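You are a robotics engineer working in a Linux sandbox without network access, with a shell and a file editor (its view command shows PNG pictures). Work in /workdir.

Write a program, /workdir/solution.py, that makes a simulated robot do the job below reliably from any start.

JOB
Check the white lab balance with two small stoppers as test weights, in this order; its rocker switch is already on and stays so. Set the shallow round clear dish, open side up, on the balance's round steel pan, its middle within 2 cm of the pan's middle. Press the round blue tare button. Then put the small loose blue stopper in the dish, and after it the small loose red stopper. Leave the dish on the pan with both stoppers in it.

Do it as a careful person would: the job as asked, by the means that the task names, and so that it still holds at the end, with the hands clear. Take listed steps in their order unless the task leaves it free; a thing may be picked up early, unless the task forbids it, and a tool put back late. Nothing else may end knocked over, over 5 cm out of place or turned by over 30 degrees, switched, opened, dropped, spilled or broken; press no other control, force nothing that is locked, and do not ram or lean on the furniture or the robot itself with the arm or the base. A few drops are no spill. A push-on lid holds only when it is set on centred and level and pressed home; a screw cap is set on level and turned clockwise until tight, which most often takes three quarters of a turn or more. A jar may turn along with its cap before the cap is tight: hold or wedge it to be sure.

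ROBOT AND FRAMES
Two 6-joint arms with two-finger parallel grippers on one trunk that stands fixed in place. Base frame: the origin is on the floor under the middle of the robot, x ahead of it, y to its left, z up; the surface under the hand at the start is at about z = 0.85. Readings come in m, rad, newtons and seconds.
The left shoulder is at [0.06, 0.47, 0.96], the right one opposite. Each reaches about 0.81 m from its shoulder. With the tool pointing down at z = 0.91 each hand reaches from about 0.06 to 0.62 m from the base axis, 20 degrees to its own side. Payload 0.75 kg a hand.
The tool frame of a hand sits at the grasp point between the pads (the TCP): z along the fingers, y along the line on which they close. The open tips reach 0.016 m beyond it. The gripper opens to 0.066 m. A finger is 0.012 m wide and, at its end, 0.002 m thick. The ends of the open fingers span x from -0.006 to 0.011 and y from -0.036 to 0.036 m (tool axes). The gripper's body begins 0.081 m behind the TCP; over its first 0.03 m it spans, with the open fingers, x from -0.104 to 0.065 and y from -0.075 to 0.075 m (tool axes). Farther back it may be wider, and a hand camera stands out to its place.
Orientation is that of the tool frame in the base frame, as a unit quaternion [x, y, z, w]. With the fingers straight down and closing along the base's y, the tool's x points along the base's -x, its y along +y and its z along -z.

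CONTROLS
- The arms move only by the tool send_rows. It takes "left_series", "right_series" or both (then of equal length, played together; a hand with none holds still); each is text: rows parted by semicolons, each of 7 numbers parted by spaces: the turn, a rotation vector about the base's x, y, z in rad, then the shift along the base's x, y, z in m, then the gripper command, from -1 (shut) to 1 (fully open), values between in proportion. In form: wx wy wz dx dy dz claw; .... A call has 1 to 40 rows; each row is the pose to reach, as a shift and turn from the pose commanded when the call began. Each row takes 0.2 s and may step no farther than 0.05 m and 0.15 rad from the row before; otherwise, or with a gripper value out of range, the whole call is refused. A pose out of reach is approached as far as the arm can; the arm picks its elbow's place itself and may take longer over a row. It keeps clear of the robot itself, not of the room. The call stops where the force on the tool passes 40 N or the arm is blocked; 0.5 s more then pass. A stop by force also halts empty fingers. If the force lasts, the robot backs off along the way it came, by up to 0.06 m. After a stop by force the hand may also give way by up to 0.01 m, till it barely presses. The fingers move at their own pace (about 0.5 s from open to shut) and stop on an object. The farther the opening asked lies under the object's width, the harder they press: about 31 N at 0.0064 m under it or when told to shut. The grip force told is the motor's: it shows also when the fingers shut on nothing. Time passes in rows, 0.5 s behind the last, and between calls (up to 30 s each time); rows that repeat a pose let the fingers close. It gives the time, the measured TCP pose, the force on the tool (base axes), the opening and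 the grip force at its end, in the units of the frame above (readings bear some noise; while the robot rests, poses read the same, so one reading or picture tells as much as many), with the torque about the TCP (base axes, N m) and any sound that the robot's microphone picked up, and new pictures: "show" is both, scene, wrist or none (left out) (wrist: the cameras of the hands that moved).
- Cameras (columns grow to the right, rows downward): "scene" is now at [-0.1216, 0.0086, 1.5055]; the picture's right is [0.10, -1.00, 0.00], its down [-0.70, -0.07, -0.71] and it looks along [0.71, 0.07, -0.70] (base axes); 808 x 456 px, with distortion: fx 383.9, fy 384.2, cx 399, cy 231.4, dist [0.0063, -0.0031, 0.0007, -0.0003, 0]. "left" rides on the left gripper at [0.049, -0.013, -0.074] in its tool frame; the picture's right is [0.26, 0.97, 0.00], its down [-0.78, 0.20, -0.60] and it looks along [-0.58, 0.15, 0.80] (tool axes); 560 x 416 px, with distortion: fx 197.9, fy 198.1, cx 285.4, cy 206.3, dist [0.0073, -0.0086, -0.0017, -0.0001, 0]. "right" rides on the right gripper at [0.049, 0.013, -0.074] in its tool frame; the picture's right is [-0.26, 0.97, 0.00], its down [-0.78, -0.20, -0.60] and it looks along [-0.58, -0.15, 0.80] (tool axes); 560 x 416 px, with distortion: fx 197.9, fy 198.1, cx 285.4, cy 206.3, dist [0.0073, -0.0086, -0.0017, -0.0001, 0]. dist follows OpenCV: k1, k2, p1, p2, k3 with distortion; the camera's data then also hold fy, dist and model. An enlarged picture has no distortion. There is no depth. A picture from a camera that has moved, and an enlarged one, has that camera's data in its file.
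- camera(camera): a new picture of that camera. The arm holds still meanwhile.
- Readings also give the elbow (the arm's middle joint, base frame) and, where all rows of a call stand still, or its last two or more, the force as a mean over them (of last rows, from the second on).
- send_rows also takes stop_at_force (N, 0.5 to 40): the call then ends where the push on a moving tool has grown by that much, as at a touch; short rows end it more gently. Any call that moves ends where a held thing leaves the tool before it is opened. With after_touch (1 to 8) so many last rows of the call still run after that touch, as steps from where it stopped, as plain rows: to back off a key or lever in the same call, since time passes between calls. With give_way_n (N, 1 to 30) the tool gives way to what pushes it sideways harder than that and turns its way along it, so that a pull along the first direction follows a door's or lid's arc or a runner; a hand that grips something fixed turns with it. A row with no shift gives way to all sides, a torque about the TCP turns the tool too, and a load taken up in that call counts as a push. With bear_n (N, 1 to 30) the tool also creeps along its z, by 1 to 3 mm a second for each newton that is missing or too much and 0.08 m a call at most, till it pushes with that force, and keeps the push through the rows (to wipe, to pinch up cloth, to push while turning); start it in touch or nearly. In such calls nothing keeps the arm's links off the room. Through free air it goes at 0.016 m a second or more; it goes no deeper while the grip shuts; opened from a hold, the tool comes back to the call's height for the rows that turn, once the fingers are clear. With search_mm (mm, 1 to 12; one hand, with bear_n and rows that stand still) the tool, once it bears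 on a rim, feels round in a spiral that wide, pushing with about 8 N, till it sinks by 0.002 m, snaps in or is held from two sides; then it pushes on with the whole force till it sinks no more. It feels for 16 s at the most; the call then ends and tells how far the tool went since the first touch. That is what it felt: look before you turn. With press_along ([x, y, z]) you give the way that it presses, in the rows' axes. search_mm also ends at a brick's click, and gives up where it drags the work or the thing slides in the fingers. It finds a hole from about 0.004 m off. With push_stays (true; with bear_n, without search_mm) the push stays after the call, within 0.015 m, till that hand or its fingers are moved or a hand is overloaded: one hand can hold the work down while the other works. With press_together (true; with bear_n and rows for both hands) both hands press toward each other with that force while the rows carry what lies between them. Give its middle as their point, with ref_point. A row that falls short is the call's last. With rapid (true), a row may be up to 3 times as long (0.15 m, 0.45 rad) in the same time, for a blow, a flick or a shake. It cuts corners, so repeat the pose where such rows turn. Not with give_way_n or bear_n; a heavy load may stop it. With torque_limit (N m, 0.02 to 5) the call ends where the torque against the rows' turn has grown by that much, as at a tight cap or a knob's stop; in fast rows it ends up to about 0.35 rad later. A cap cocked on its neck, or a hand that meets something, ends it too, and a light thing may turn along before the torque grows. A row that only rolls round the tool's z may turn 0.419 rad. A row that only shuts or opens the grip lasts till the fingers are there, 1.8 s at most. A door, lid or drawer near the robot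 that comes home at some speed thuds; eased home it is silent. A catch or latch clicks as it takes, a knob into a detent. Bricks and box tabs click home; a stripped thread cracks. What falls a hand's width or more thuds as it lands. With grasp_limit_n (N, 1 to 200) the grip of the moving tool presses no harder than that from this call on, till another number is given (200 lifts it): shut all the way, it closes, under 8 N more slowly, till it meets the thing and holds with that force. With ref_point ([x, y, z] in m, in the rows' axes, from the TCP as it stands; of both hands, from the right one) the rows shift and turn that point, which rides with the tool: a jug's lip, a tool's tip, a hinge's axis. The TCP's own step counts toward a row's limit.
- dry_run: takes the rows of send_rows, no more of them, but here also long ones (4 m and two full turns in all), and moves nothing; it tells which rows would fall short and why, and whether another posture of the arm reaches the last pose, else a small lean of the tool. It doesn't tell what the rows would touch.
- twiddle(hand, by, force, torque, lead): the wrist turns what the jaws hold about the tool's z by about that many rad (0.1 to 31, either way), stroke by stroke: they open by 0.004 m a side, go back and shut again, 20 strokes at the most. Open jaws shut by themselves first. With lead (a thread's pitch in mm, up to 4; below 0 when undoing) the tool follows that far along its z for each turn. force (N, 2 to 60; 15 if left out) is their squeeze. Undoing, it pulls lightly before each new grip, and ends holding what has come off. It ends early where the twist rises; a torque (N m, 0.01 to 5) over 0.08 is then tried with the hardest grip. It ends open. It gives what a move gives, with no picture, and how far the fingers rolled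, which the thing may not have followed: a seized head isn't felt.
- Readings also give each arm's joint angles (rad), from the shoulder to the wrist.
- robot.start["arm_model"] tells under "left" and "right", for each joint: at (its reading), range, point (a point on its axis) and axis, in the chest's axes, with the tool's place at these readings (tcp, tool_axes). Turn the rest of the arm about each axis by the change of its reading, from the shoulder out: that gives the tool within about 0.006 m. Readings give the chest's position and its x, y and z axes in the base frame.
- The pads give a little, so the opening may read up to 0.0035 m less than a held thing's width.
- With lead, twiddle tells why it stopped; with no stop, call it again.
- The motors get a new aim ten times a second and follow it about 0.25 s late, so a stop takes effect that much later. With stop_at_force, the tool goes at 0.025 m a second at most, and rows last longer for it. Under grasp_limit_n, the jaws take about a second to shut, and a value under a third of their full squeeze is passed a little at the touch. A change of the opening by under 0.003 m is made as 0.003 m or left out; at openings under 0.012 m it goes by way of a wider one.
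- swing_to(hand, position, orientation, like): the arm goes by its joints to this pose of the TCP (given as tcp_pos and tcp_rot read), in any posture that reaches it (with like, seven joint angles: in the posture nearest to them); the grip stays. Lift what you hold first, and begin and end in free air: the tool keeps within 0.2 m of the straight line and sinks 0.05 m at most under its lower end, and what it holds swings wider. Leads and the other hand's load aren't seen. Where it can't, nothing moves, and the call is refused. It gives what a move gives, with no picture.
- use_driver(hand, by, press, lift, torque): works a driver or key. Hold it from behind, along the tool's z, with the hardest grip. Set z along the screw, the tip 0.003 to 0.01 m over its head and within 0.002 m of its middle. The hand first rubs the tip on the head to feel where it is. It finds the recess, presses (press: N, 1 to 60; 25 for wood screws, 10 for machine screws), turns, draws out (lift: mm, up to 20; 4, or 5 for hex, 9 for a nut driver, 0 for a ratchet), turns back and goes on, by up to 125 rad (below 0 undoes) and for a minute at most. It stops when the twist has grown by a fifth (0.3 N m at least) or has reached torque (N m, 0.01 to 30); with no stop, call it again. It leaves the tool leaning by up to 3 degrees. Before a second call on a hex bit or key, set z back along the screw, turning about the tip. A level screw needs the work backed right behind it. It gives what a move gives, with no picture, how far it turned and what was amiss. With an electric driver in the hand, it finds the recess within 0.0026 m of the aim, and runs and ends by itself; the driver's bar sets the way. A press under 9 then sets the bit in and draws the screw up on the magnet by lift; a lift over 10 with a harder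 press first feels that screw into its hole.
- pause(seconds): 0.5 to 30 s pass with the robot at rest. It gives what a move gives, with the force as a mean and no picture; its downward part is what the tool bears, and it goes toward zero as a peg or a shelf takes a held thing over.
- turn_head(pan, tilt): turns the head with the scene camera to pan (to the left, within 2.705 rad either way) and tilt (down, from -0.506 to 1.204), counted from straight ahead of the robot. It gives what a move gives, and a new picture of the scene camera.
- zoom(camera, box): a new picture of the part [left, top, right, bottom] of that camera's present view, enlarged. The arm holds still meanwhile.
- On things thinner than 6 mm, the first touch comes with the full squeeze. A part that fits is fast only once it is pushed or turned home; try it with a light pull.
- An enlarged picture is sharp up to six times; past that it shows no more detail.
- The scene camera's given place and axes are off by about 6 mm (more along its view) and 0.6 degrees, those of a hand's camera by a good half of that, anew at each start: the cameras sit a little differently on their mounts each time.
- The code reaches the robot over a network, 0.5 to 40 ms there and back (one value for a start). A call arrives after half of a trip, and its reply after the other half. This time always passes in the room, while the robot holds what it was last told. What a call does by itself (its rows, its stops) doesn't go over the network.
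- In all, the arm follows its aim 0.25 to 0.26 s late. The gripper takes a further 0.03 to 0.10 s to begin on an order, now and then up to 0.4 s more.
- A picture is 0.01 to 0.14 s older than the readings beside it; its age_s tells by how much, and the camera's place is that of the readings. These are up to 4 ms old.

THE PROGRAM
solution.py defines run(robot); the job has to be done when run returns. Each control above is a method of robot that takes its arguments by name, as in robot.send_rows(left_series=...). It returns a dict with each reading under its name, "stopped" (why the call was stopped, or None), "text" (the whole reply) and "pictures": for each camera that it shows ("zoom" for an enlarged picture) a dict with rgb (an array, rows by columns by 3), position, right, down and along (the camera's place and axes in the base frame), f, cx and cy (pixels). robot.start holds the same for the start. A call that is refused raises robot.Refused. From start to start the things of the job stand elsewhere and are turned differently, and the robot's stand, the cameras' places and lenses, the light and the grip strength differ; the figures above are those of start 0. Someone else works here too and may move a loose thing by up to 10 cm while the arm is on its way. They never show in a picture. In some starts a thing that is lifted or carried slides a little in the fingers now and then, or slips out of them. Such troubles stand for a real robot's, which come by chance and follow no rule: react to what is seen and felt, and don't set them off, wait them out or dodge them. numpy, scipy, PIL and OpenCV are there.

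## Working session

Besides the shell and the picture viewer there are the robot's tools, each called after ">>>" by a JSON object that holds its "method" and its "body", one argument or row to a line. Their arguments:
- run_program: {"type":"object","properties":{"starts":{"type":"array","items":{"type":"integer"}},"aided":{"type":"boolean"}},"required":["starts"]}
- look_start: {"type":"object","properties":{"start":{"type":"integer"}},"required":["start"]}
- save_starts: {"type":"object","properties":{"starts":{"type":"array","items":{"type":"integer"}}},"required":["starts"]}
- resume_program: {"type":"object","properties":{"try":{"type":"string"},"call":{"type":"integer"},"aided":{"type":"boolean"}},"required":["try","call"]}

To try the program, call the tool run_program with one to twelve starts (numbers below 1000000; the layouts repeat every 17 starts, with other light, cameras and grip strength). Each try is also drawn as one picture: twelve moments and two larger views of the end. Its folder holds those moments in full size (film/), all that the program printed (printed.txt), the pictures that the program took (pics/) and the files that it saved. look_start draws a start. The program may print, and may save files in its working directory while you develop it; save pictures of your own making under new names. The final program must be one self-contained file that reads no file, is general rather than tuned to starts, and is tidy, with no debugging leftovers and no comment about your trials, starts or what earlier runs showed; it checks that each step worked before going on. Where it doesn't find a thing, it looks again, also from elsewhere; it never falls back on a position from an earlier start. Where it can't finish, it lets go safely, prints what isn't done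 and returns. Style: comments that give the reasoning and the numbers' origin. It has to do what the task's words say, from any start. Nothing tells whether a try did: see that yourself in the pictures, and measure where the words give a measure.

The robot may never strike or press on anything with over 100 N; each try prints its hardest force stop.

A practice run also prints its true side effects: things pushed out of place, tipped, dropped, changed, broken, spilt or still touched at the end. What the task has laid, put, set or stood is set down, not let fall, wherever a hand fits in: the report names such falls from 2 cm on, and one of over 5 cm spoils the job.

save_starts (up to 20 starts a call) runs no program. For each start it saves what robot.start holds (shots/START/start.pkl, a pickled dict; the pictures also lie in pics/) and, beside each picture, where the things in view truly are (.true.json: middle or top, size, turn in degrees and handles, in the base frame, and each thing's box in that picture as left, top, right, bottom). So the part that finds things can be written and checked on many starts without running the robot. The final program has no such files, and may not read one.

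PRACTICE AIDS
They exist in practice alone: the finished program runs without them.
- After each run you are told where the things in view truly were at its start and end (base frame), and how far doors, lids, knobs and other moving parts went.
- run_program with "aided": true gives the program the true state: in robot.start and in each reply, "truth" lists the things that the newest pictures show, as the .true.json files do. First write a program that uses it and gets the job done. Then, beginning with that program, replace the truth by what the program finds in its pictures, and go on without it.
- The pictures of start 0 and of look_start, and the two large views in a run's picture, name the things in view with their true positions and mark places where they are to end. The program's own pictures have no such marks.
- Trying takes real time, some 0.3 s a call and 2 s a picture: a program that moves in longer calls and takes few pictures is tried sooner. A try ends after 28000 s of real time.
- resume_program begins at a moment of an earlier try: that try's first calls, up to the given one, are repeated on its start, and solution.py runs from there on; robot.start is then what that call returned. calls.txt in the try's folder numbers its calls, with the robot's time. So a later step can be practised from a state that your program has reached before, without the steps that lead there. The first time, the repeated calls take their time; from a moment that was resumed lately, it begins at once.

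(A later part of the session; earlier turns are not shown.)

```bash
cd /workdir; cat src/3_arm.py src/4_scene.py
```

```text
# ---------------------------------------------------------------- the arms

OPEN = 0.066                # full opening of the gripper

# Friction lets a joint rest this far to either side of its command (shoulder to wrist;
# measured by going back and forth). At the tool that makes 2 cm of lost motion.
PLAY = np.array([0.004, 0.02, 0.011, 0.005, 0.008, 0.007])
# A joint's turn that shifts the fingertips by about 1 mm; smaller ones are not chased.
FINE = np.array([0.002, 0.002, 0.002, 0.006, 0.003, 0.015])

# The true hand differs from its readings as if each joint read wrong by a fixed angle
# and the whole arm stood a little elsewhere. These are the usual sizes of those errors.
ERROR_SIZES = np.array([0.025, 0.035, 0.035, 0.06, 0.04, 0.04, 0.006, 0.006, 0.008])


def hand_rotation(heading, lean):
    """Fingers down and closing across the heading, their tips leant towards it."""
    return turn(heading * UP) @ turn([0.0, -lean, 0.0]) @ np.diag([-1.0, 1.0, -1.0])


def tool_pose(tip, rotation):
    """The pose that puts the point between the fingertips at this place."""
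    return make_pose(tip - rotation @ TIP, rotation)


def drawn_back(pose, distance):
    return nudged(pose, -distance * pose[:3, 2])


class Arm:
    """One arm. All poses given and returned are true ones, as far as they are known."""

    def __init__(self, robot, hand):
        self.robot, self.hand = robot, hand
        model = robot.start['arm_model'][hand]
        chest = make_pose(robot.start['chest position'], np.transpose(robot.start['chest axes']))
        self.used = np.linalg.norm(model['axis'], axis=1) > 0.5     # one of the seven is a dummy
        self.axes = unit(np.array(model['axis'])[self.used] @ chest[:3, :3].T)
        self.pivots = place(chest, model['point'])[self.used]
        self.model_joints = np.array(model['at'])[self.used]
        self.limits = np.array(model['range'])[self.used]
        tool_axes = Rotation.from_matrix(np.transpose(model['tool_axes'])).as_matrix()
        self.model_tool = chest @ make_pose(model['tcp'], tool_axes)
        self.reading = robot.start
        self.eye = View(robot.start['pictures'][hand])
        self.mount = np.linalg.inv(self.read_pose) @ self.eye.pose
        self.opening = self.width               # as commanded
        self.slack = np.zeros(6)                # command less reading, within the play
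        self.trail = []                         # poses passed since the last grip
        self.camera_shift = None                # of the camera on its mount, in tool axes
        # A Kalman filter holds the nine errors and the place of the thing being watched.
        self.belief = np.zeros(12)
        self.doubt = np.diag(np.r_[ERROR_SIZES, 1.0, 1.0, 1.0] ** 2)

    @property
    def joints(self):
        return np.array(self.reading[self.hand + '_joint angles'])[self.used]

    @property
    def width(self):
        return self.reading[self.hand + '_width']

    @property
    def force(self):
        return np.array(self.reading[self.hand + '_wrist_force'])

    @property
    def holding(self):
        """Told to shut, empty fingers read under 0.5 mm; on the dish's wall they read over 2."""
        return self.opening == 0 and self.width > 0.0012

    @property
    def read_pose(self):
        rotation = Rotation.from_quat(self.reading[self.hand + '_tcp_rot']).as_matrix()
        return make_pose(self.reading[self.hand + '_tcp_pos'], rotation)

    @property
    def pose(self):
        return self.pose_at(self.joints)

    @property
    def tip(self):
        return place(self.pose, TIP)

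    # -- kinematics

    def chain(self, joints):
        """The tool's pose at these joint angles, and its Jacobian (shift, turn)."""
        moved, axes, pivots = np.eye(4), [], []
        for axis, pivot, angle in zip(self.axes, self.pivots, joints - self.model_joints):
            axes.append(moved[:3, :3] @ axis)
            pivots.append(place(moved, pivot))
            rotation = turn(axis * angle)
            moved = moved @ make_pose(pivot - rotation @ pivot, rotation)
        pose = moved @ self.model_tool
        return pose, np.hstack([np.cross(axes, pose[:3, 3] - pivots), axes]).T

    def pose_at(self, joints):
        return nudged(self.chain(joints + self.belief[:6])[0], self.belief[6:9])

    def solve(self, goal, joints):
        """Joint readings near these that put the tool at the goal, or None."""
        goal, joints = nudged(goal, -self.belief[6:9]), joints + self.belief[:6]
        for _ in range(25):
            pose, slopes = self.chain(joints)
            miss = np.r_[goal[:3, 3] - pose[:3, 3], turn_between(pose, goal)]
            if np.abs(miss).max() < 2e-5:
                return joints - self.belief[:6]
            step = np.linalg.solve(slopes.T @ slopes + 1e-6 * np.eye(6), slopes.T @ miss)
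            joints = joints + step * min(1.0, 0.4 / np.abs(step).max())
        return None

    def heading_to(self, point):
        return math.atan2(point[1] - self.pivots[0][1], point[0] - self.pivots[0][0])

    def margin(self, goal):
        """How far (rad) the joints stay from stops and awkward postures at the goal.

        With the elbow within 0.45 rad of straight or the wrist within 0.3, a small
        step of the tool takes a big one of the joints. Below zero means don't go.
        """
        shoulder = self.heading_to(goal[:3, 3]) * self.axes[0][2]
        joints = self.solve(goal, np.array([shoulder, 0.6, 1.4, 0.0, 0.9, shoulder]))
        if joints is None:
            return -1.0
        to_stops = np.minimum(joints - self.limits[:, 0], self.limits[:, 1] - joints).min()
        return min(to_stops - 0.08, joints[2] - 0.45, joints[4] - 0.3, 1.5 - abs(joints[3]))

    # -- moving

    def send(self, commands, touching=False):
        """Lead the arm's command through these joint angles."""
        start = self.chain(self.joints + self.slack)[0]
        rows = [np.zeros(6)]
        for command in commands:
            pose = self.chain(command)[0]
            row = np.r_[turn_between(start, pose), pose[:3, 3] - start[:3, 3]]
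            step = row - rows[-1]                       # a row may span 0.15 rad and 0.05 m
            parts = 1 + int(max(np.linalg.norm(step[:3]) / 0.145, np.linalg.norm(step[3:]) / 0.048))
            rows.extend(np.linspace(rows[-1], row, parts + 1)[1:])
        claw = min(1.0, 2 * self.opening / OPEN - 1)
        series = '; '.join(' '.join(f'{value:.5f}' for value in (*row, claw)) for row in rows[1:])
        try:
            self.reading = self.robot.send_rows(**{self.hand + '_series': series})
        except self.robot.Refused as refusal:
            raise Setback(f'the {self.hand} arm refused a move ({refusal})') from refusal
        if self.reading['stopped']:
            self.slack = np.zeros(6)
            raise Setback(f'the {self.hand} arm was stopped ({self.reading["stopped"]})')
        # In free air, any lag beyond the play is sag that the next move need not undo.
        lag = commands[-1] - self.joints
        self.slack = lag if touching else np.clip(lag, -PLAY, PLAY)

    def move(self, goal, pace=0.022, touching=False):
        """Go straight to the goal, gently at both ends, at `pace` a row on average."""
        start = self.pose
        shift, spin = goal[:3, 3] - start[:3, 3], turn_between(start, goal)
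        count = 2 + int(max(np.linalg.norm(shift) / pace, np.linalg.norm(spin) / 0.08))
        if count > 24:                                  # leaves room within a call's 40 rows
            self.move(nudged(start, shift / 2, spin / 2), pace)
            self.move(goal, pace)
            return
        self.trail.append(start)
        # Each joint's command runs ahead of it by the play, in the way it is going.
        # After a brisk move the joints coast through about a third of that.
        play = PLAY * np.interp(np.linalg.norm(shift) / count, (0.003, 0.012), (1.0, 0.65))
        joints, slack, commands = self.joints, self.slack, []
        for part in (1 - np.cos(np.linspace(0, math.pi, count + 1)[1:])) / 2:
            following = self.solve(nudged(start, part * shift, part * spin), joints)
            if following is None:
                raise Setback(f'the way is out of the {self.hand} arm\'s reach')
            slack = np.clip(slack + 2 * play * (following - joints) / FINE, -play, play)
            joints = following
            commands.append(joints + slack)
        self.send(commands, touching)

    def settle(self, goal, tolerance=0.0015, pace=0.012):
        """Move and correct until the fingertips are at the goal; returns what is missing."""
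        for _ in range(3):
            self.move(goal, pace)
            miss = np.linalg.norm(self.tip - place(goal, TIP))
            if miss < tolerance:
                break
        return miss

    def push_down(self, distance):
        """Command the tool down by this much; returns by how much it was held back, and any sound.

        The arm gives about 3 mm for each newton, so this is a gentle push. The command
        is then taken back to where the tool is, so that letting go makes it not jump.
        """
        goal = nudged(self.pose, -distance * UP)
        self.move(goal, pace=0.003, touching=True)
        held_back, heard = self.tip[2] - place(goal, TIP)[2], self.reading.get('heard') or ''
        self.send([self.joints])
        return held_back, heard

    def set_opening(self, opening):
        self.opening, self.trail = opening, []
        self.send([self.joints + self.slack] * 3)

    # -- seeing

    def look(self, points):
        """An enlarged view of the hand camera that takes in these points."""
        carrier = self.pose @ make_pose(0.0 if self.camera_shift is None else self.camera_shift)
        self.eye.pose = carrier @ self.mount
        view = enlarge(self.robot, self.hand, self.eye, points)
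        view.pose = carrier @ np.linalg.inv(self.read_pose) @ view.pose
        if self.camera_shift is not None:
            for side, piece in itertools.product((-1, 1), FINGER_PIECES):
                view.hide(place(self.pose, on_finger(piece, side, self.width)))
        return view

    def locate_camera(self):
        """Find how the camera sits, from where it sees the open fingers against the bench."""
        side = np.sign(self.pivots[0][1])
        self.set_opening(OPEN)
        for x, y in ((0.3, 0.3), (0.27, 0.2), (0.3, 0.38)):
            spot = np.array([x, side * y, BENCH + 0.15])
            self.move(make_pose(spot, hand_rotation(self.heading_to(spot), 0.0)))
            edges = [on_finger(line, finger, self.width) for line in FINGER_EDGES for finger in (-1, 1)]
            view = self.look(place(self.pose, np.vstack(edges) * [1.5, 1.3, 1.2]))
            shift = find_fingers(view, self.pose, self.width)
            if shift is not None:
                self.camera_shift = -shift
                return
        raise Setback(f'the {self.hand} camera does not show its fingers')

    def learn(self, view, seen, known, new, turn_doubt=(10.0, 10.0, 10.0)):
        """Correct the arm's errors by a sighting; returns the thing's corrected pose.

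        seen is the pose that the view shows. Of the known pose only the height counts,
        and the rotation within turn_doubt (about x, y, z). The thing's place is compared
        with its last sighting, unless it is new or has been moved.
        """
        tool, slopes = self.pose, self.chain(self.joints + self.belief[:6])[1]
        point, ray = seen[:3, 3], seen[:3, 3] - view.origin
        # The errors drift with posture and load: a tenth of their size between looks.
        self.doubt[:9, :9] += np.diag((0.1 * ERROR_SIZES) ** 2)
        effect = np.zeros((6, 12))
        effect[:3, :6] = slopes[:3] + np.cross(slopes[3:].T, point - tool[:3, 3]).T
        effect[:3, 6:] = np.hstack([np.eye(3), -np.eye(3)])
        effect[3:, :6] = slopes[3:]
        # A picture gives the direction to about 0.5 mm, the distance to about 1.5 %.
        noise = np.diag(np.r_[[0.0005] * 3, turn_doubt] ** 2)
        noise[:3, :3] += np.outer(ray, ray) * 0.015 ** 2
        jump = point - self.belief[9:]
        expected = (effect @ self.doubt @ effect.T + noise)[:3, :3]
        if new or jump @ np.linalg.solve(expected, jump) > 25:      # five standard deviations
            self.belief[9:] = point[0], point[1], known[2, 3]
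            self.doubt[9:], self.doubt[:, 9:] = 0.0, 0.0
            self.doubt[9:, 9:] = np.diag([0.1, 0.1, 0.001 if known[2, 3] < BALANCE_TOP + 0.001 else 0.006]) ** 2
        miss = np.r_[point - self.belief[9:], turn_between(known, seen)]
        gain = self.doubt @ effect.T @ np.linalg.inv(effect @ self.doubt @ effect.T + noise)
        self.belief -= gain @ miss
        self.doubt -= gain @ effect @ self.doubt
        return make_pose(self.belief[9:], (self.pose @ np.linalg.inv(tool) @ seen)[:3, :3])
# ---------------------------------------------------------------- the survey

# The head looks at the bench before the left arm first, then to either side of that.
# Each time two overlapping discs of bench are enlarged: (middle, radius) at no pan.
HEAD_PANS, HEAD_TILT = (0.1, 0.45, -0.25), 0.85
TILES = [((0.44, 0.16, BENCH), 0.26), ((0.38, -0.2, BENCH), 0.24)]
HEAD_DOUBT = (0.01, 0.02)       # how far its pose may be off: shift, turn


class Scene:
    """What the head camera shows. It errs by up to 2 cm, but alike for nearby things."""

    def __init__(self, robot):
        self.views, self.balance, self.dish, self.stoppers = [], None, None, {}
        for pan in HEAD_PANS:
            whole = View(robot.turn_head(pan=pan, tilt=HEAD_TILT)['pictures']['scene'])
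            views = [enlarge(robot, 'scene', whole, around(turn(pan * UP) @ middle, radius))
                     for middle, radius in TILES]
            self.views += views
            self.seek_balance(views)
            if self.balance is None:
                continue
            views.insert(0, enlarge(robot, 'scene', whole, around(place(self.balance, [0.06, PAN_TOP[1], 0.0]), 0.14)))
            self.seek_dish(views)
            for colour in ('blue', 'red'):
                self.seek_stopper(views, colour)
            if self.dish is not None and len(self.stoppers) == 2:
                break

    @property
    def pan(self):
        return place(self.balance, PAN_TOP)

    @property
    def dish_on_pan(self):
        """The job allows 20 mm; 5 of them are kept for the error of the measurement."""
        return self.dish is not None and flat_distance(self.dish[:3, 3], self.pan) < 0.015

    def in_dish(self, colour):
        return (colour in self.stoppers and self.dish is not None
                and flat_distance(self.stoppers[colour].pose[:3, 3], self.dish[:3, 3]) < DISH_RADIUS - 0.003)

    def support(self, points):
        """Height of the surface under these points: pan, balance or bench."""
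        spots = local(self.balance, points)
        on_pan = np.linalg.norm(spots[..., :2] - PAN_TOP[:2], axis=-1) < PAN_RADIUS
        return np.where(on_pan, self.pan[2], np.where(within(BODY, spots), BALANCE_TOP, BENCH))

    def among_instruments(self, points):
        """The other instruments stand in a row to the right; their knobs reach 12 mm farther forward."""
        spots = local(self.balance, points)
        return (spots[..., 0] > BODY[0] - 0.012) & (spots[..., 1] < BODY[2] - 0.02)

    def seek_balance(self, views):
        for view in views:
            seen = find_balance(view, np.arange(-0.6, 0.61, 0.1), HEAD_DOUBT) if self.balance is None else None
            if seen is not None:
                origin = view.on_level(view.project(seen[:3, 3]), BALANCE_TOP)
                self.balance = make_pose(origin, turn(math.atan2(seen[1, 0], seen[0, 0]) * UP))

    def at_rest(self, view, pose, underside):
        """The pose moved along the line of sight until its underside meets what is below."""
        places = view.on_level(view.project(pose[:3, 3]), np.arange(BENCH + 0.12, BENCH, -0.0005)[:, None])
        points = places[:, None] + underside @ pose[:3, :3].T
        return make_pose(places[(points[..., 2] <= self.support(points)).any(axis=1).argmax()], pose[:3, :3])

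    def seek_dish(self, views):
        """Level on the balance, level on the bench, or else aslant as after a slip."""
        middle = place(self.balance, [0.06, PAN_TOP[1], PAN_TOP[2] + DISH_HEIGHT])
        searches = [(views[0], [make_pose(middle)], 0.13)]
        searches += [(view, [make_pose(view.on_level(view.size / 2, BENCH + DISH_HEIGHT))], 0.3) for view in views[1:]]
        searches += [(views[0], [make_pose(middle, turn(slant * axis)) for slant in (0.12, 0.24, 0.36)
                                 for axis in circle(8)], 0.15)]
        underside = np.vstack([around(-DISH_HEIGHT * UP, radius) for radius in (0.02, 0.038)])
        for view, guesses, extent in searches:
            seen = find_dish(view, guesses, extent, HEAD_DOUBT) if self.dish is None else None
            if seen is not None:
                slant = -righting(seen[:3, 2])
                pose = make_pose(seen[:3, 3], turn(slant * (np.linalg.norm(slant) > 0.06)))
                self.dish = self.at_rest(view, pose, underside)

    def seek_stopper(self, views, colour):
        """The patch that best has a stopper's size and outline and is no part of an instrument."""
        if colour in self.stoppers:
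            return
        found = []
        for view in views:
            button = view.project(place(self.balance, BUTTON_TOP))
            for blob in colour_blobs(view, colour):
                sighted = make_pose(view.origin + view.ray(blob_middle(blob)))
                point = self.at_rest(view, sighted, np.array([-0.011 * UP]))[:3, 3]
                if (self.among_instruments(point - [0.02, 0, 0]) or not 0.012 < blob_width(view, blob, point) < 0.021
                        or cv2.pointPolygonTest(blob, tuple(button), True) > -1):
                    continue
                stopper = fit_stopper(view, blob, point)
                underside = np.array([-stopper.depth * stopper.pose[2, :3]])
                found.append(Stopper(self.at_rest(view, stopper.pose, underside), stopper.misfit))
        best = min(found, key=lambda stopper: stopper.misfit, default=None)
        if best is not None and best.misfit < 0.0005:
            self.stoppers[colour] = best


# ---------------------------------------------------------------- room for the hand

def hand_points(opening):
    """Points on the edges of both fingers and of the gripper's body, in the tool's frame."""
    body = list(itertools.product((-0.104, 0.065), (-0.075, 0.075), (-0.081, -0.111)))
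    pieces = [on_finger(piece, side, opening) for side in (-1, 1) for piece in FINGER_PIECES] + [body]
    return np.vstack([np.linspace(a, b, 7) for piece in pieces for a, b in itertools.combinations(piece, 2)])


class Terrain:
    """A height map of everything in the hand's way, the thing to be gripped left out."""

    CELL, CORNER, SHAPE = 0.002, np.array([0.1, -0.6]), (350, 600)
    GAPS = (0.0, 0.002, 0.004, 0.006, 0.008, 0.012, 0.016, 0.03, 0.05)

    def __init__(self, scene, without):
        cells = np.stack(np.indices(self.SHAPE), axis=-1) * self.CELL + self.CORNER
        ground = np.dstack([cells, np.full(self.SHAPE, BENCH)])
        heights = scene.support(ground)

        def raise_ring(middle, inner, outer, top):
            distance = np.linalg.norm(cells - middle[:2], axis=-1)
            ring = (distance >= inner) & (distance <= outer)
            heights[ring] = np.maximum(heights[ring], top)

        # Sharp edges on the plain bench are things that lie there, like the thermometer.
        # Dish and stoppers are cut out of the pictures and put in by their own shapes.
        shapes = [place(stopper.pose, 1.6 * STOPPER_POINTS) for stopper in scene.stoppers.values()]
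        if scene.dish is not None:
            shapes.append(np.vstack([around(scene.dish[:3, 3] + rise * UP, DISH_RADIUS + 0.007)
                                     for rise in (0.0, -DISH_HEIGHT)]))
        for view in scene.views:
            for shape in shapes:
                view.hide(shape)
            pixels = view.project(ground)
            edges = sample(ndimage.gaussian_gradient_magnitude(view.light, 1.0), pixels) > 0.04
            patches = ndimage.label(edges & view.shows(pixels), np.ones((3, 3)))[0]
            large = np.bincount(patches.ravel())[patches] > 15       # smaller ones are shadows or specks
            heights[(patches > 0) & large & (heights == BENCH)] = BENCH + 0.012
        heights[scene.among_instruments(ground)] = BENCH + 0.125         # the tallest of them
        for control in ([0.0, 0.0, 0.0], [0.0, -0.031, 0.0]):            # tare button, rocker switch
            raise_ring(place(scene.balance, control), 0.0, 0.013, BALANCE_TOP + 0.01)
        if scene.dish is not None and without != 'dish':
            raise_ring(scene.dish[:3, 3], DISH_RADIUS - 0.002, DISH_RADIUS + 0.001, scene.dish[2, 3])
        for colour, stopper in scene.stoppers.items():
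            if colour != without:
                raise_ring(stopper.pose[:3, 3], 0.0, 0.013 if stopper.lying else 0.008, stopper.pose[2, 3] + 0.008)
        # The same map with everything widened by each gap in turn.
        sizes = [2 * round(gap / self.CELL) + 1 for gap in self.GAPS]
        self.widened = np.array([cv2.dilate(heights.astype(np.float32),
                                            cv2.getStructuringElement(cv2.MORPH_ELLIPSE, (size, size)))
                                 for size in sizes])

    def gap(self, points):
        """How far the points stay sideways from anything that rises above them; below 0 if they don't."""
        cells = np.clip(np.round((points[:, :2] - self.CORNER) / self.CELL).astype(int), 0, np.array(self.SHAPE) - 1)
        free = (self.widened[:, cells[:, 0], cells[:, 1]] < points[:, 2]).all(axis=1)
        return self.GAPS[free.sum() - 1] if free.any() else -0.01


@dataclass
class Plan:
    pose: np.ndarray
    gap: float


def best_plan(arm, terrain, poses, opening):
    """Of the poses that the arm reaches, the one with most room round the hand, or None.

    More than 16 mm of room gains nothing; then the pose wins that leans least and
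    points most nearly away from the shoulder, as that keeps the wrist untwisted.
    """
    points = hand_points(opening)

    def merit(plan):
        natural = hand_rotation(arm.heading_to(plan.pose[:3, 3]), LEANS[0])
        return min(plan.gap, 0.016) - 0.002 * np.linalg.norm(turn_between(make_pose(0.0, natural), plan.pose))

    for plan in sorted((Plan(pose, terrain.gap(place(pose, points))) for pose in poses), key=merit, reverse=True):
        if arm.margin(plan.pose) > 0 and arm.margin(drawn_back(plan.pose, HOVER)) > 0:
            return plan
    return None
```

```bash
cd /workdir; cat src/5_job.py
```

```text
# ---------------------------------------------------------------- the job

# The fingers lean about their closing line, so the pads stay upright. Under 20 degrees
# the arm is nearly straight over the pan; over 35 the hand's camera nears the bench.
LEANS = np.radians([20, 25, 30, 35])
HEADINGS = np.radians(np.arange(-100, 101, 10))
HOVER = 0.09                # first look from here: clear of things even when 2 cm off
LIFT = 0.03                 # things are carried this low, so that a slip is a short fall
DISH_OPENING, STOPPER_OPENING = 0.026, 0.036        # each leaves 11 mm to either side


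def dish_grips(dish):
    """Poses that pinch the dish's wall, the tips just over its floor."""
    for heading, lean, side in itertools.product(HEADINGS, LEANS[:2], (1, -1)):
        rotation = hand_rotation(heading, lean)
        yield dish @ tool_pose(side * DISH_RADIUS * rotation[:, 1] + (DISH_FLOOR + 0.0025 - DISH_HEIGHT) * UP, rotation)


def stopper_grips(stopper):
    """Poses that take a stopper across its head, the tips at least 4 mm over the ground."""
    for heading, lean in itertools.product(HEADINGS, LEANS):
        rotation = hand_rotation(heading, lean)
        if abs(rotation[:, 1] @ stopper.pose[:3, 2]) < 0.3:
            past_middle = min(0.0075, stopper.depth - 0.004) / math.cos(lean)
            yield tool_pose(stopper.pose[:3, 3] + past_middle * rotation[:, 2], rotation)


def turned_copies(pose, held, target):
    """Poses that bring the held point to the target, turning the hand only about the vertical."""
    for angle in np.radians(np.arange(-180, 180, 10)):
        rotation = turn(angle * UP) @ pose[:3, :3]
        yield make_pose(target - rotation @ held, rotation)


class Job:

    def __init__(self, robot):
        self.robot = robot
        self.left, self.right = Arm(robot, 'left'), Arm(robot, 'right')
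        self.scene = None
        self.fix = None             # the left arm's joints and the balance from its tool, when last seen
        self.tared = False

    def survey(self):
        for arm in (self.left, self.right):
            self.park(arm)
        self.scene = Scene(self.robot)
        if self.scene.balance is None:
            raise Setback('the balance is not in sight')

    def park(self, arm):
        """Up over everything on the bench, then out of the head camera's view."""
        goal = make_pose([0.3, arm.pivots[0][1], BENCH + 0.3], hand_rotation(0.0, 0.0))
        if np.linalg.norm(arm.pose[:3, 3] - goal[:3, 3]) > 0.03:
            rise = BENCH + 0.17 - arm.tip[2]
            if rise > 0:
                arm.move(drawn_back(arm.pose, -rise / arm.pose[2, 2]))
            arm.move(goal, pace=0.03)

    # -- sightings by a hand's camera

    @property
    def balance(self):
        """Where the left arm finds the balance, whatever it has learnt about itself since."""
        joints, from_tool = self.fix
        return self.left.pose_at(joints) @ from_tool

    def sight_balance(self):
        arm, known = self.left, self.scene.balance
        view = arm.look(place(known, corners(np.add(PANEL, [-0.04, 0.04, -0.04, 0.04]))))
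        headings = math.atan2(known[1, 0], known[0, 0]) + np.arange(-0.21, 0.22, 0.07)
        seen = find_balance(view, headings, (0.015, 0.07))
        if seen is None:
            raise Setback('the hand\'s camera does not show the balance')
        pose = arm.learn(view, seen, known, True, (0.006, 0.006, 0.02))
        self.fix = arm.joints, np.linalg.inv(arm.pose) @ pose

    def sight_dish(self, arm, expected, new):
        view = arm.look(around(expected[:3, 3], DISH_RADIUS + 0.03))
        sight_line = unit(expected[:3, 3] - view.origin)
        guesses = [nudged(expected, farther * sight_line) for farther in (0.0, -0.007, 0.007, -0.014, 0.014)]
        seen = find_dish(view, guesses, 0.035, (0.006, 0.04))
        if seen is None:
            raise Setback('the dish is not where it was')
        return arm.learn(view, seen, expected, new, (0.04, 0.04, 10.0))[:3, 3]

    def sight_stopper(self, colour, arm, expected, new):
        view = arm.look(around(expected[:3, 3], 0.045 if new else 0.02))
        distance = np.linalg.norm(expected[:3, 3] - view.origin)
        found = []
        for blob in colour_blobs(view, colour):
            point = view.origin + distance * view.ray(blob_middle(blob))
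            if 0.012 < blob_width(view, blob, point) < 0.023 and view.shows(blob).all():
                found.append(fit_stopper(view, blob, point))
        best = min(found, key=lambda stopper: stopper.misfit, default=None)
        if best is None or best.misfit > 0.0005:
            raise Setback(f'the {colour} stopper is not where it was')
        return arm.learn(view, best.pose, expected, new)[:3, 3]

    def sight_held_dish(self, arm, held):
        """The dish's pose in the tool's frame: it may have slid or swung between the pads."""
        if not arm.holding:
            raise Setback('the dish is not in the hand')
        view = arm.look(around(place(arm.pose, held[:3, 3]), DISH_RADIUS + 0.015))
        pinch = make_pose(TIP - 0.004 * UP)
        guesses = [arm.pose @ nudged(pinch, 0.0, [0.0, swing, 0.0]) @ np.linalg.inv(pinch) @ held
                   for swing in (0.0, -0.1, 0.1, -0.2, 0.2, -0.35, 0.35)]
        seen = find_dish(view, guesses, 0.012, (0.004, 0.05))
        return held if seen is None else np.linalg.inv(arm.pose) @ seen

    def over_button(self, arm, height):
        button = place(self.scene.balance, BUTTON_TOP)
        return tool_pose(button + height * UP, hand_rotation(arm.heading_to(button), LEANS[0]))

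    def prepare(self, arm):
        """Learn the errors of an arm before its first use."""
        if arm.camera_shift is None:
            arm.locate_camera()
        if arm is self.left and self.fix is None:
            arm.move(self.over_button(arm, HOVER))
            self.sight_balance()

    # -- picking up, carrying, setting down

    def close_in(self, arm, grip, thing, opening, sight):
        """Bring the open fingers round a thing, along their length; returns where it is."""
        self.prepare(arm)
        arm.opening = opening
        hover = drawn_back(grip, HOVER)
        arm.move(nudged(hover, max(0.0, BENCH + 0.19 - hover[2, 3]) * UP))
        arm.move(hover)
        first = sight(arm, thing, True) - thing[:3, 3]
        arm.settle(drawn_back(nudged(grip, first), 0.03), 0.004)
        shift = sight(arm, nudged(thing, first), False) - thing[:3, 3]
        if flat_distance(shift, first) > 0.015:
            raise Setback('the thing was moved')
        if arm.settle(nudged(grip, shift), pace=0.006) > 0.004:
            raise Setback('the fingers met something on their way down')
        return nudged(thing, shift)

    def carry_to_balance(self, arm, held, reach, stand):
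        """Bring the held point, with a thing of this reach round it, to a pose over the balance.

        It stays low along a lane in front of the instruments, and rises only before the balance.
        """
        balance = self.balance
        start, end = local(balance, place(arm.pose, held)), local(balance, place(stand, held))
        lane = BODY[0] - reach - 0.055
        way = []
        if start[2] < end[2] - 0.04:
            if start[0] > lane:
                way.append(([lane, start[1], start[2]], arm.pose[:3, :3]))
            way += [([lane, end[1], start[2]], stand[:3, :3]), ([lane, end[1], end[2]], stand[:3, :3])]
        for point, rotation in way:
            arm.move(make_pose(place(balance, point) - rotation @ held, rotation))
        arm.move(stand)

    def set_down(self, arm, pose, opening):
        """Lower the held thing until it rests on what is under it, and let go."""
        arm.move(nudged(pose, 0.01 * UP), pace=0.005)
        to_go = arm.pose[2, 3] - pose[2, 3]
        if not any(arm.push_down(distance)[0] > 0.003 for distance in (max(to_go, 0.0) + 0.005, 0.007, 0.007)):
            raise Setback('nothing was felt under the thing')
        arm.set_opening(opening)
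        arm.move(drawn_back(arm.pose, 0.04), pace=0.008)

    # -- the steps

    def place_dish(self):
        arm, scene = self.left, self.scene
        if scene.dish is None:
            raise Setback('the dish is not in sight')
        self.tared = False
        plan = best_plan(arm, Terrain(scene, 'dish'), dish_grips(scene.dish), DISH_OPENING)
        if plan is None:
            raise Setback('the dish is out of reach')
        dish = self.close_in(arm, plan.pose, scene.dish, DISH_OPENING, self.sight_dish)
        arm.set_opening(0.0)
        held = np.linalg.inv(arm.pose) @ dish
        arm.move(nudged(arm.pose, LIFT * UP), pace=0.008)
        held = self.sight_held_dish(arm, held)
        self.carry_to_balance(arm, held[:3, 3], DISH_RADIUS, self.dish_over_pan(held, LIFT))
        held = self.sight_held_dish(arm, held)
        self.set_down(arm, self.dish_over_pan(held, 0.0), 0.016)

    def dish_over_pan(self, held, height):
        """The hand's pose that holds the dish over the pan's middle, as level as the arm's reach allows."""
        rim = place(self.balance, PAN_TOP) + (DISH_HEIGHT + height) * UP
        natural = hand_rotation(self.left.heading_to(rim), LEANS[0])
        for part in (1.0, 0.5, 0.0):
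            rotation = turn(part * righting(natural @ held[:3, 2])) @ natural
            pose = make_pose(rim - rotation @ held[:3, 3], rotation)
            if self.left.margin(pose) > 0:
                return pose
        raise Setback('the pan is out of reach')

    def press_tare(self):
        arm = self.left
        self.prepare(arm)
        arm.opening = 0.0
        arm.move(self.over_button(arm, HOVER))
        rotation = self.over_button(arm, 0.0)[:3, :3]
        # The leaning tips touch with their rear edge, which lies 4.5 mm behind their middle.
        aim = BUTTON_TOP + 0.003 * unit(rotation[:, 2] * [1, 1, 0]) @ self.scene.balance[:3, :3]
        for height, tolerance in ((0.04, 0.004), (0.009, 0.0015)):
            self.sight_balance()
            arm.settle(tool_pose(place(self.balance, aim) + height * UP, rotation), tolerance, pace=0.008)
        self.tared = any('click' in arm.push_down(distance)[1] for distance in (0.028, 0.03))
        arm.move(nudged(arm.pose, 0.04 * UP), pace=0.008)
        if not self.tared:
            raise Setback('the tare button did not click')

    def check_held(self, arm, colour):
        if not 0.008 < arm.width < 0.021:
            raise Setback(f'the {colour} stopper is not in the hand')

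    def pick_stopper(self, arm, colour, plan):
        """Returns the middle of its head in the tool's frame, and the hand's pose at the grip."""
        middle = self.close_in(arm, plan.pose, self.scene.stoppers[colour].pose, STOPPER_OPENING,
                               functools.partial(self.sight_stopper, colour))[:3, 3]
        arm.set_opening(0.0)
        self.check_held(arm, colour)
        gripped = arm.pose
        arm.move(drawn_back(gripped, -LIFT / gripped[2, 2]), pace=0.008)
        self.check_held(arm, colour)
        return local(gripped, middle) * [1, 0, 1], gripped

    def hand_over(self, colour, plan, terrain):
        """The right arm, which cannot reach the pan, sets a stopper down where the left can take it."""
        arm, stopper = self.right, self.scene.stoppers[colour]
        spots = [np.array([x, y, BENCH + 0.004]) for x in np.arange(0.27, 0.39, 0.02) for y in np.arange(0.0, 0.15, 0.02)]
        spot = max(spots, key=lambda spot: terrain.gap(spot[None]) - 0.1 * flat_distance(spot, (0.31, 0.06)))
        spot[2] = BENCH + stopper.depth
        held, gripped = self.pick_stopper(arm, colour, plan)
        release = best_plan(arm, terrain, turned_copies(gripped, held, spot), STOPPER_OPENING)
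        if release is None:
            raise Setback('there is no place for the stopper that both arms reach')
        back = local(self.scene.balance, arm.tip)[0] - (BODY[0] - 0.06)
        if back > 0:
            arm.move(nudged(arm.pose, -back * self.scene.balance[:3, 0]))
        arm.move(nudged(release.pose, LIFT * UP))
        self.check_held(arm, colour)
        self.set_down(arm, release.pose, 0.03)

    def load(self, colour):
        arm, scene = self.left, self.scene
        if colour not in scene.stoppers:
            raise Setback(f'the {colour} stopper is not in sight')
        stopper, terrain = scene.stoppers[colour], Terrain(scene, colour)
        plan = best_plan(arm, terrain, stopper_grips(stopper), STOPPER_OPENING)
        if plan is None or plan.gap < 0.012:
            other = best_plan(self.right, terrain, stopper_grips(stopper), STOPPER_OPENING)
            if other is not None and (plan is None or other.gap > plan.gap + 0.003):
                self.hand_over(colour, other, terrain)
                return
        if plan is None:
            raise Setback(f'the {colour} stopper is out of reach')
        held, gripped = self.pick_stopper(arm, colour, plan)

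        # The first goes to the far side of the dish, the second across from it.
        rim = scene.dish[:3, 3]
        offset = 0.015 * turn(arm.heading_to(rim) * UP)[:, 0]
        for name, other in scene.stoppers.items():
            if name != colour and scene.in_dish(name):
                taken = (other.pose[:3, 3] - rim) * [1, 1, 0]
                offset = -unit(taken) * max(0.013, 0.026 - np.linalg.norm(taken))
        spot = rim + offset + (DISH_FLOOR + stopper.depth - DISH_HEIGHT) * UP
        release = best_plan(arm, terrain, turned_copies(gripped, held, spot), 0.026)
        if release is None:
            raise Setback('the dish is out of reach')
        shift = self.balance[:3, 3] - scene.balance[:3, 3]
        self.carry_to_balance(arm, held, STOPPER_RADIUS, nudged(release.pose, shift + 0.04 * UP))
        seen = self.sight_dish(arm, nudged(scene.dish, shift), True)
        self.check_held(arm, colour)
        self.set_down(arm, nudged(release.pose, seen - rim), 0.026)

    def undone(self):
        """The steps still to do, in their order, as (name, action)."""
        scene = self.scene
        steps = [('dish on the pan', scene.dish_on_pan, self.place_dish),
                 ('tare', self.tared, self.press_tare),
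                 ('blue stopper in the dish', scene.in_dish('blue'), lambda: self.load('blue')),
                 ('red stopper in the dish', scene.in_dish('red'), lambda: self.load('red'))]
        return [(name, action) for name, done, action in steps if not done]

    def let_go(self):
        """Take whatever is still held back the way it came, and set it down where it was."""
        for arm in (self.left, self.right):
            if arm.holding:
                origin, *way = arm.trail or [arm.pose]
                for pose in way[::-1]:
                    if pose[2, 3] > origin[2, 3] + 0.015:
                        arm.move(pose)
                self.set_down(arm, origin, arm.width + 0.014)


def run(robot):
    job = Job(robot)
    undone = ['dish on the pan', 'tare', 'blue stopper in the dish', 'red stopper in the dish']
    for _ in range(20):             # five rounds do the job; the rest are for setbacks
        try:
            job.let_go()
            job.survey()
            steps = job.undone()
            undone = [name for name, _ in steps]
            if not steps:
                print('Done.')
                return
            steps[0][1]()
        except Setback as trouble:
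            print('Setback:', trouble)
    print('Not done:', ', '.join(undone))
```

```bash
cd /workdir; cat dev/hook.py dev/build.sh dev/brief.sh dev/pics.py dev/lib.py dev/lag.py
```

```text
# ================= development recorder (not part of the final program)
import pickle, time, traceback
np.set_printoptions(suppress=True, linewidth=200, precision=4)
_LOG, _VIEWS, _NOTES = [], [], []
def _note(*a):
    _NOTES.append('[%d %.0fs] ' % (len(_LOG), _T[0]) + ' '.join(str(x) for x in a))
_T = [0.0]
class _Robot:
    def __init__(s, robot):
        s._r = robot; s.start = robot.start; s.Refused = robot.Refused
        _LOG.append(('start', {}, dict(robot.start)))
    def __getattr__(s, name):
        f = getattr(s._r, name)
        def call(**k):
            r = f(**k)
            _T[0] = r.get('time_s', _T[0]) if r.get('time_s') is not None else _T[0]
            _LOG.append((name, k, dict(r)))
            return r
        return call
def _mm(v): return np.round(np.asarray(v) * 1000, 1)
def _wrap(owner, name, report):
    f = getattr(owner, name) if not isinstance(owner, dict) else owner[name]
    def g(*a, **k):
        try:
            r = f(*a, **k)
        except Setback as e:
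            _note(name, 'SETBACK', e); raise
        t = report(r, *a, **k)
        if t is not None: _note(name, *t)
        return r
    if isinstance(owner, dict): owner[name] = g
    else: setattr(owner, name, g)
def _sound(arm):
    return arm.reading.get('heard') or ''
_wrap(Arm, 'move', lambda r, a, goal, *x, **k: (a.hand[0], 'to', place(goal, TIP).round(3), 'err', _mm(a.tip - place(goal, TIP)), 'rot %.1f' % np.degrees(np.linalg.norm(turn_between(a.pose, goal))), 'F', a.force, 'w', a.width, _sound(a)))
_wrap(Arm, 'push_down', lambda r, a, d: ('held back', _mm(r[0]), r[1], 'tip', a.tip.round(4), 'F', a.force, _sound(a)))
_wrap(Arm, 'set_opening', lambda r, a, o, **k: (o, 'w', a.width, 'grip', a.reading[a.hand + '_finger_force'], _sound(a)))
_wrap(Arm, 'locate_camera', lambda r, a: (_mm(a.camera_shift),))
_wrap(Arm, 'look', lambda r, a, p: _VIEWS.append((len(_LOG) - 1, r.pose.copy(), a.pose.copy(), a.width)))
_wrap(Arm, 'learn', lambda r, a, view, seen, *x, **k: ('seen', seen[:3, 3].round(4), 'n', seen[:3, 2].round(3), '->', r[:3, 3].round(4), 'belief', np.round(a.belief[:9] * 1000).astype(int)))
_wrap(Job, 'sight_held_dish', lambda r, j, a, h: (_mm(r[:3, 3]), 'was', _mm(h[:3, 3]), 'n', r[:3, 2].round(3), 'was', h[:3, 2].round(3)))
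_wrap(Job, 'survey', lambda r, j: ('bal', j.scene.balance[:2, 3].round(4), 'dish', None if j.scene.dish is None else j.scene.dish[:3, 3].round(4), {c: (s.pose[:3, 3].round(4), round(float(s.misfit) * 1000, 2), bool(s.lying)) for c, s in j.scene.stoppers.items()}))
_wrap(globals(), 'best_plan', lambda r, a, *x: (a.hand, None) if r is None else (a.hand, 'gap', r.gap, 'heading %.0f lean %.0f' % (np.degrees(math.atan2(r.pose[1, 2], r.pose[0, 2])), np.degrees(math.acos(-r.pose[2, 2]))), 'margin %.2f' % a.margin(r.pose)))
_wrap(globals(), 'fit_stopper', lambda r, v, b, n: ('misfit %.2f' % (r.misfit * 1000), 'axis', r.pose[:3, 2].round(2)) if np.linalg.norm(v.origin - n) < 0.4 else None)
_run = run
def run(robot):
    try:
        _run(_Robot(robot))
    except Exception:
        traceback.print_exc(); print(traceback.format_exc())
    finally:
        pickle.dump((_LOG, _VIEWS), open('log.pkl', 'wb'))
        open('notes.txt', 'w').write('\n'.join(_NOTES) + '\n')
#!/bin/bash
# usage: build.sh [final]
cd /workdir
python - "$1" <<'P'
import glob,sys
s='\n\n'.join(open(f).read().rstrip('\n')+'\n' for f in sorted(glob.glob('src/*.py')))
if sys.argv[1]!='final': s+=open('dev/hook.py').read()
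compile(s,'solution.py','exec'); open('solution.py','w').write(s); print(len(s.splitlines()),'lines')
P
#!/bin/bash
# usage: brief.sh run-prefix : key lines of each try
for d in /workdir/runs/$1*; do echo "== $(basename $d)"; grep -E 'SETBACK|best_plan|sight_held|push_down|thud|set_opening 0.0 ' $d/notes.txt | sed -E 's/ tip \[.*//; s/ +/ /g; s/grip .*//' | cut -c1-${2:-130}; done
# usage: pics.py run cols scale idx...   (ranges a-b allowed); shows logged pictures by call index
exec(open('/workdir/dev/lib.py').read())
log,views=load(sys.argv[1]); items=[]
want=set()
for a in sys.argv[4:]:
    lo,_,hi=a.partition('-'); want|=set(range(int(lo),int(hi or lo)+1))
for i,(n,k,r) in enumerate(log):
    if i in want:
        for c,p in (r.get('pictures') or {}).items(): items.append((f'{i} {k.get("camera",c)}',p['rgb']))
show(items,'/tmp/a.png',int(sys.argv[2]),float(sys.argv[3]))
import glob, pickle, sys, time
for _f in sorted(glob.glob('/workdir/src/*.py')): exec(compile(open(_f).read(), _f, 'exec'))
np.set_printoptions(suppress=True, linewidth=200, precision=4)
def load(run): return pickle.load(open(f'/workdir/runs/{run}/log.pkl','rb'))
def truth(r, name): return [x for x in r['truth'] if x['name'] == name]
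def dots(img, px, col=(0,255,0), r=1):
    for u in np.asarray(px).reshape(-1,2):
        if np.abs(u).max()<5000: cv2.circle(img, tuple(int(round(v*16)) for v in u), r*16 if r else 8, col, -1, cv2.LINE_AA, 4)
sys.path.insert(0,'/workdir/dev')
from show import show
def hand_view(log, views, idx):
    for i,pose,tool,width in views:
        if i==idx:
            v=View(log[i][2]['pictures']['zoom']); v.pose=pose.copy()
            for side,piece in itertools.product((-1,1),FINGER_PIECES): v.hide(place(tool,on_finger(piece,side,width)))
            return v,tool,width
def masked(v):
    im=v.rgb.copy(); c,_=cv2.findContours((v.clear<0.5).astype(np.uint8),cv2.RETR_LIST,cv2.CHAIN_APPROX_NONE); cv2.drawContours(im,c,-1,(255,0,255),1); return im
class Replay:
    """Feeds logged survey replies to Scene."""
    def __init__(s, log, idx): s.log, s.i = log, idx
    def _next(s, **k):
        s.i += 1; return s.log[s.i - 1][2]
    turn_head = zoom = _next
def surveys(log): return [i for i,(n,k,r) in enumerate(log) if n=='turn_head' and abs(k['pan']-HEAD_PANS[0])<1e-6]
def terrain_image(t):
    h=np.clip((t.widened[0]-BENCH)*4000,0,255).astype(np.uint8)[::-1,::-1]
    return np.dstack([h]*3)
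exec(open('/workdir/dev/lib.py').read())
class R: pass
log,views=load(sys.argv[1]); hand=sys.argv[2]
rb=R(); rb.start=log[0][2]; a=Arm(rb,hand)
cmd=make_pose(a.read_pose[:3,3],hand_rotation(0,0)); q=a.joints; qc=a.solve(cmd,q)
for i,(n,k,r) in enumerate(log):
    if n=='send_rows' and hand+'_series' in k:
        row=np.array(k[hand+'_series'].split(';')[-1].split(),float)
        cmd=nudged(cmd,row[3:6],row[:3]); a.reading=r
        qc2=a.solve(cmd,a.joints)
        if int(sys.argv[3])<=i<=int(sys.argv[4]): print(i,'dcmd',np.round((qc2-qc)*1000).astype(int),'dq',np.round((a.joints-q)*1000).astype(int),'lag',np.round((qc2-a.joints)*1000,1),'q',a.joints.round(2))
        q=a.joints; qc=qc2
```

```bash
cd /workdir; ls runs; ls runs/007_start4; cat runs/007_start4/printed.txt; grep -n "" runs/007_start4/notes.txt | sed -n 40,110p | cut -c1-220
```

```text
002_start1
003_start1
003_start13
003_start5
003_start8
004_start12
004_start5
005_start5
006_start5
007_start0
007_start1
007_start12
007_start4
calls.txt
film
film.png
log.pkl
notes.txt
pics
printed.txt
solution.py
Done.
40:[46 59s] move l to [0.502 0.215 0.916] err [-1.7  1.6 -2.3] rot 0.3 F [-13.3   9.3  -0.8] w 0.0 
41:[47 60s] move l to [0.502 0.215 0.916] err [-0.5 -1.  -0. ] rot 0.4 F [-15.    7.3  -3. ] w 0.0 
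42:[48 63s] move l to [0.502 0.214 0.888] err [ 0.8  0.  18.2] rot 1.5 F [-5.8  3.8 29.9] w 0.0 click
43:[49 64s] push_down held back 18.2 click tip [0.5029 0.2133 0.9071] F [ 1.3 -1.2  2.7] 
44:[50 66s] move l to [0.503 0.213 0.947] err [ 0.2 -0.7  0.3] rot 0.3 F [ 1.4 -2.3 -7.6] w 0.0 
45:[51 67s] move l to [0.478 0.226 1.02 ] err [ 2.3 -2.9 -3.2] rot 0.4 F [ 0.  -1.1 -8.6] w 0.0 
46:[52 70s] move l to [0.297 0.47  1.134] err [ 3.1  0.2 14.3] rot 1.5 F [ 1.4 -0.5 -8. ] w 0.0 
47:[56 71s] survey bal [0.5125 0.2307] dish [0.634  0.2624 0.9255] {'blue': (array([0.4561, 0.0221, 0.863 ]), 0.18, False), 'red': (array([0.3757, 0.1755, 0.863 ]), 0.15, False)}
48:[56 71s] best_plan left gap 0.0 heading 0 lean 25 margin 0.35
49:[56 71s] best_plan right gap 0.0 heading 0 lean 25 margin 0.15
50:[57 76s] move l to [0.422 0.022 1.024] err [-0.7 -0.4 -6.9] rot 1.2 F [-13.9  25.1  -9.3] w 0.0361 
51:[58 78s] move l to [0.422 0.022 0.937] err [ -0.8   1.6 -17. ] rot 2.1 F [  8.4 -13.7   3.4] w 0.0361 
52:[59 78s] fit_stopper misfit 0.08 axis [0. 0. 1.]
53:[59 78s] learn seen [0.4403 0.0128 0.8604] n [0. 0. 1.] -> [0.4391 0.0128 0.8629] belief [ 1 -7  6 42 43 11  0  0  2]
54:[60 79s] move l to [0.43  0.013 0.883] err [ -2.2   2.9 -10.8] rot 1.1 F [-3.9  5.8  3.2] w 0.0361 
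55:[61 80s] move l to [0.43  0.013 0.883] err [-0.6  1.6 -6.2] rot 0.9 F [-4.   6.6 -6.7] w 0.0361 
56:[62 81s] move l to [0.43  0.013 0.883] err [-0.4 -2.3 -5.5] rot 0.4 F [ 11.6 -20.3  -2.4] w 0.0361 
57:[63 81s] fit_stopper misfit 0.07 axis [0. 0. 1.]
58:[63 81s] learn seen [0.4386 0.0128 0.8624] n [0. 0. 1.] -> [0.4393 0.0132 0.8629] belief [ 0 -8  6 42 43  9  0  0  2]
59:[64 83s] move l to [0.443 0.013 0.855] err [ 0.8 -0.8  3.2] rot 0.7 F [-9.1 13.7  3. ] w 0.0361 
60:[65 84s] move l to [0.443 0.013 0.855] err [-0.2  0.  -0.7] rot 0.2 F [-11.9  21.   -0.5] w 0.0361 
61:[66 85s] set_opening 0.0 w 0.0129 grip 25.1 
62:[67 87s] move l to [0.428 0.013 0.885] err [-2.8 -0.4 -6.4] rot 0.8 F [ 11.6 -17.3  -3.3] w 0.0129 
63:[67 87s] best_plan left gap 0.012 heading -20 lean 25 margin 0.42
64:[68 88s] move l to [0.406 0.012 0.878] err [-0.2 -0.8 -0.6] rot 0.4 F [ 13.8 -22.2  -2.6] w 0.0129 
65:[69 91s] move l to [0.405 0.241 0.878] err [-2.1 -3.2 11.9] rot 2.2 F [10.9 -8.3 -3.2] w 0.0129 
66:[70 92s] move l to [0.404 0.241 0.962] err [ 5.  -1.8 13.1] rot 1.5 F [ 2.  -0.2 -8.8] w 0.0129 
67:[71 95s] move l to [0.637 0.243 0.963] err [ 2.7 -1.4  5.2] rot 1.2 F [-24.9   8.8  -6. ] w 0.0129 
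68:[72 95s] learn seen [0.617  0.2464 0.9299] n [-0.005  0.015  1.   ] -> [0.6169 0.2467 0.9291] belief [ 0 -7  7 41 43  9  0  0  2]
69:[73 97s] move l to [0.634 0.241 0.935] err [ 1.6  1.1 -6. ] rot 0.3 F [25.4 -8.8  1.2] w 0.0129 
70:[74 99s] move l to [0.636 0.242 0.92 ] err [ 1.5 -1.6  2.9] rot 0.9 F [13.1 -4.3 11.6] w 0.0129 
71:[75 100s] push_down held back 2.9  tip [0.6381 0.2395 0.9229] F [ 1.8 -1.1 -1.4] 
72:[76 101s] move l to [0.638 0.24  0.916] err [ 3.9 -1.5  7. ] rot 1.6 F [17.1 -6.4 13.4] w 0.0129 
73:[77 102s] push_down held back 7.0  tip [0.6421 0.238  0.9234] F [-0.2  0.8 -3.1] 
74:[78 103s] set_opening 0.026 w 0.026 grip 0.1 
75:[79 105s] move l to [0.625 0.244 0.959] err [ 1.1 -1.2 -2.2] rot 0.1 F [23.6 -9.2  0.2] w 0.026 
76:[80 106s] move l to [0.595 0.255 1.02 ] err [ 2.2 -1.  -3. ] rot 0.3 F [15.6 -5.8 -0.5] w 0.026 
77:[81 110s] move l to [0.297 0.47  1.134] err [ 2.5  0.1 18.4] rot 1.3 F [11.9 -1.4  7.9] w 0.026 
78:[85 111s] survey bal [0.5125 0.2307] dish [0.6395 0.2598 0.9255] {'blue': (array([0.6607, 0.2552, 0.926 ]), 0.07, False), 'red': (array([0.3756, 0.1755, 0.863 ]), 0.16, False)}
79:[85 111s] best_plan left gap 0.016 heading -20 lean 20 margin 0.39
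80:[86 116s] move l to [0.596 0.23  1.024] err [-3.   0.  -9.9] rot 1.6 F [-25.2  12.   -9.9] w 0.026 
81:[87 116s] move l to [0.596 0.23  1.003] err [ -0.6   0.5 -15.4] rot 1.6 F [ 27.9 -12.6   5.5] w 0.026 
82:[88 116s] learn seen [0.6211 0.2453 0.93  ] n [-0.043  0.007  0.999] -> [0.6201 0.2456 0.928 ] belief [ 0 -7  9 42 46 10  0  0  1]
83:[89 118s] move l to [0.596 0.209 0.949] err [-3.2  0.9  0.1] rot 0.2 F [ 3.3 -1.   6.7] w 0.026 
84:[90 118s] learn seen [0.6193 0.2461 0.9278] n [-0.029  0.007  1.   ] -> [0.6194 0.2464 0.9278] belief [-1 -8  7 42 50  8  0  0  1]
85:[91 120s] move l to [0.605 0.206 0.921] err [-0.8  0.2  0.6] rot 0.5 F [-2.5 -0.1  5.2] w 0.026 
86:[92 121s] set_opening 0.0 w 0.0037 grip 24.9 
87:[93 123s] move l to [0.605 0.207 0.952] err [-0.9 -0.9 -2.4] rot 0.5 F [-5.   2.5 -8.2] w 0.0037 
88:[94 123s] sight_held_dish [ 0.9 39.9  6.6] was [ 0.3 42.3 10.2] n [-0.308 -0.009 -0.951] was [-0.352 -0.002 -0.936]
89:[95 124s] move l to [0.593 0.215 0.946] err [-1.  -0.1 -6.6] rot 0.7 F [ 22.8 -13.4  -0.1] w 0.0037 
90:[96 124s] sight_held_dish [ 0.9 39.7  5.9] was [ 0.9 39.9  6.6] n [-0.311  0.002 -0.951] was [-0.308 -0.009 -0.951]
91:[97 125s] move l to [0.594 0.215 0.925] err [-1.8 -0.4 -2.1] rot 0.5 F [ 24.1 -10.6   1.4] w 0.0035 
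92:[98 127s] move l to [0.592 0.215 0.91 ] err [-0.3 -2.   9.5] rot 1.3 F [15.3 -7.3 16.5] w 0.0037 
93:[99 128s] push_down held back 9.5  tip [0.5916 0.2133 0.9203] F [15.5 -7.4  4.2] 
94:[100 129s] set_opening 0.016 w 0.0156 grip 0.2 
95:[101 130s] move l to [0.579 0.217 0.958] err [-1.1 -1.9 -1.3] rot 0.5 F [ 0.8  1.1 -9.5] w 0.0156 
96:[102 132s] move l to [0.557 0.223 1.02 ] err [ 0.9 -1.9 -1.4] rot 0.4 F [ 0.4  0.1 -9.5] w 0.0156 
97:[103 135s] move l to [0.297 0.47  1.134] err [ 1.1 -0.3 18.5] rot 1.5 F [10.6 -1.4  7.5] w 0.0156 
98:[107 136s] survey bal [0.5125 0.2307] dish [0.6268 0.2682 0.9255] {'blue': (array([0.6504, 0.2632, 0.926 ]), 0.08, False), 'red': (array([0.3757, 0.1755, 0.863 ]), 0.17, False)}
99:[108 141s] move l to [0.513 0.231 0.997] err [-2.2  1.  -7.9] rot 1.4 F [-14.5   7.5  -4.1] w 0.0 
100:[109 141s] learn seen [0.4968 0.2168 0.9001] n [-0.    -0.006  1.   ] -> [0.4969 0.2155 0.9019] belief [-1 -7  5 47 49  8  0  0  1]
101:[110 143s] move l to [0.5   0.214 0.947] err [-4.2  1.2 -9.9] rot 1.5 F [ 2.8 -0.9  6.2] w 0.0 
102:[111 144s] move l to [0.5   0.214 0.947] err [ 0.1  0.8 -5.8] rot 0.5 F [-0.2  0.5 -5.8] w 0.0 
103:[112 145s] move l to [0.5   0.214 0.947] err [-1.2 -0.2 -2.2] rot 0.8 F [ 0.  -1.2 -9.2] w 0.0 
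104:[113 145s] learn seen [0.497  0.2169 0.9022] n [0.002 0.001 1.   ] -> [0.4974 0.2172 0.902 ] belief [-1 -7  5 46 49  8  0  0  1]
105:[114 146s] move l to [0.5   0.216 0.916] err [-1.1  2.7 -1. ] rot 0.4 F [ 1.8 -1.7  7.2] w 0.0 
106:[115 147s] move l to [0.5   0.216 0.916] err [-1.4 -1.8 -1.1] rot 0.3 F [-13.6   7.   -2.4] w 0.0 
107:[116 148s] move l to [0.5   0.216 0.916] err [-1.   0.1 -1.5] rot 0.5 F [ 15.9 -10.1  -0.5] w 0.0 
108:[117 151s] move l to [0.499 0.216 0.887] err [ 1.   2.  21.2] rot 1.9 F [-8.7  4.4 30.8] w 0.0 click
109:[118 152s] push_down held back 21.2 click tip [0.4991 0.2181 0.9079] F [ 6.2 -3.7  3.4] 
110:[119 154s] move l to [0.499 0.218 0.948] err [-2.2 -0.8 -1. ] rot 0.5 F [-0.1 -0.8 -9. ] w 0.0 
```

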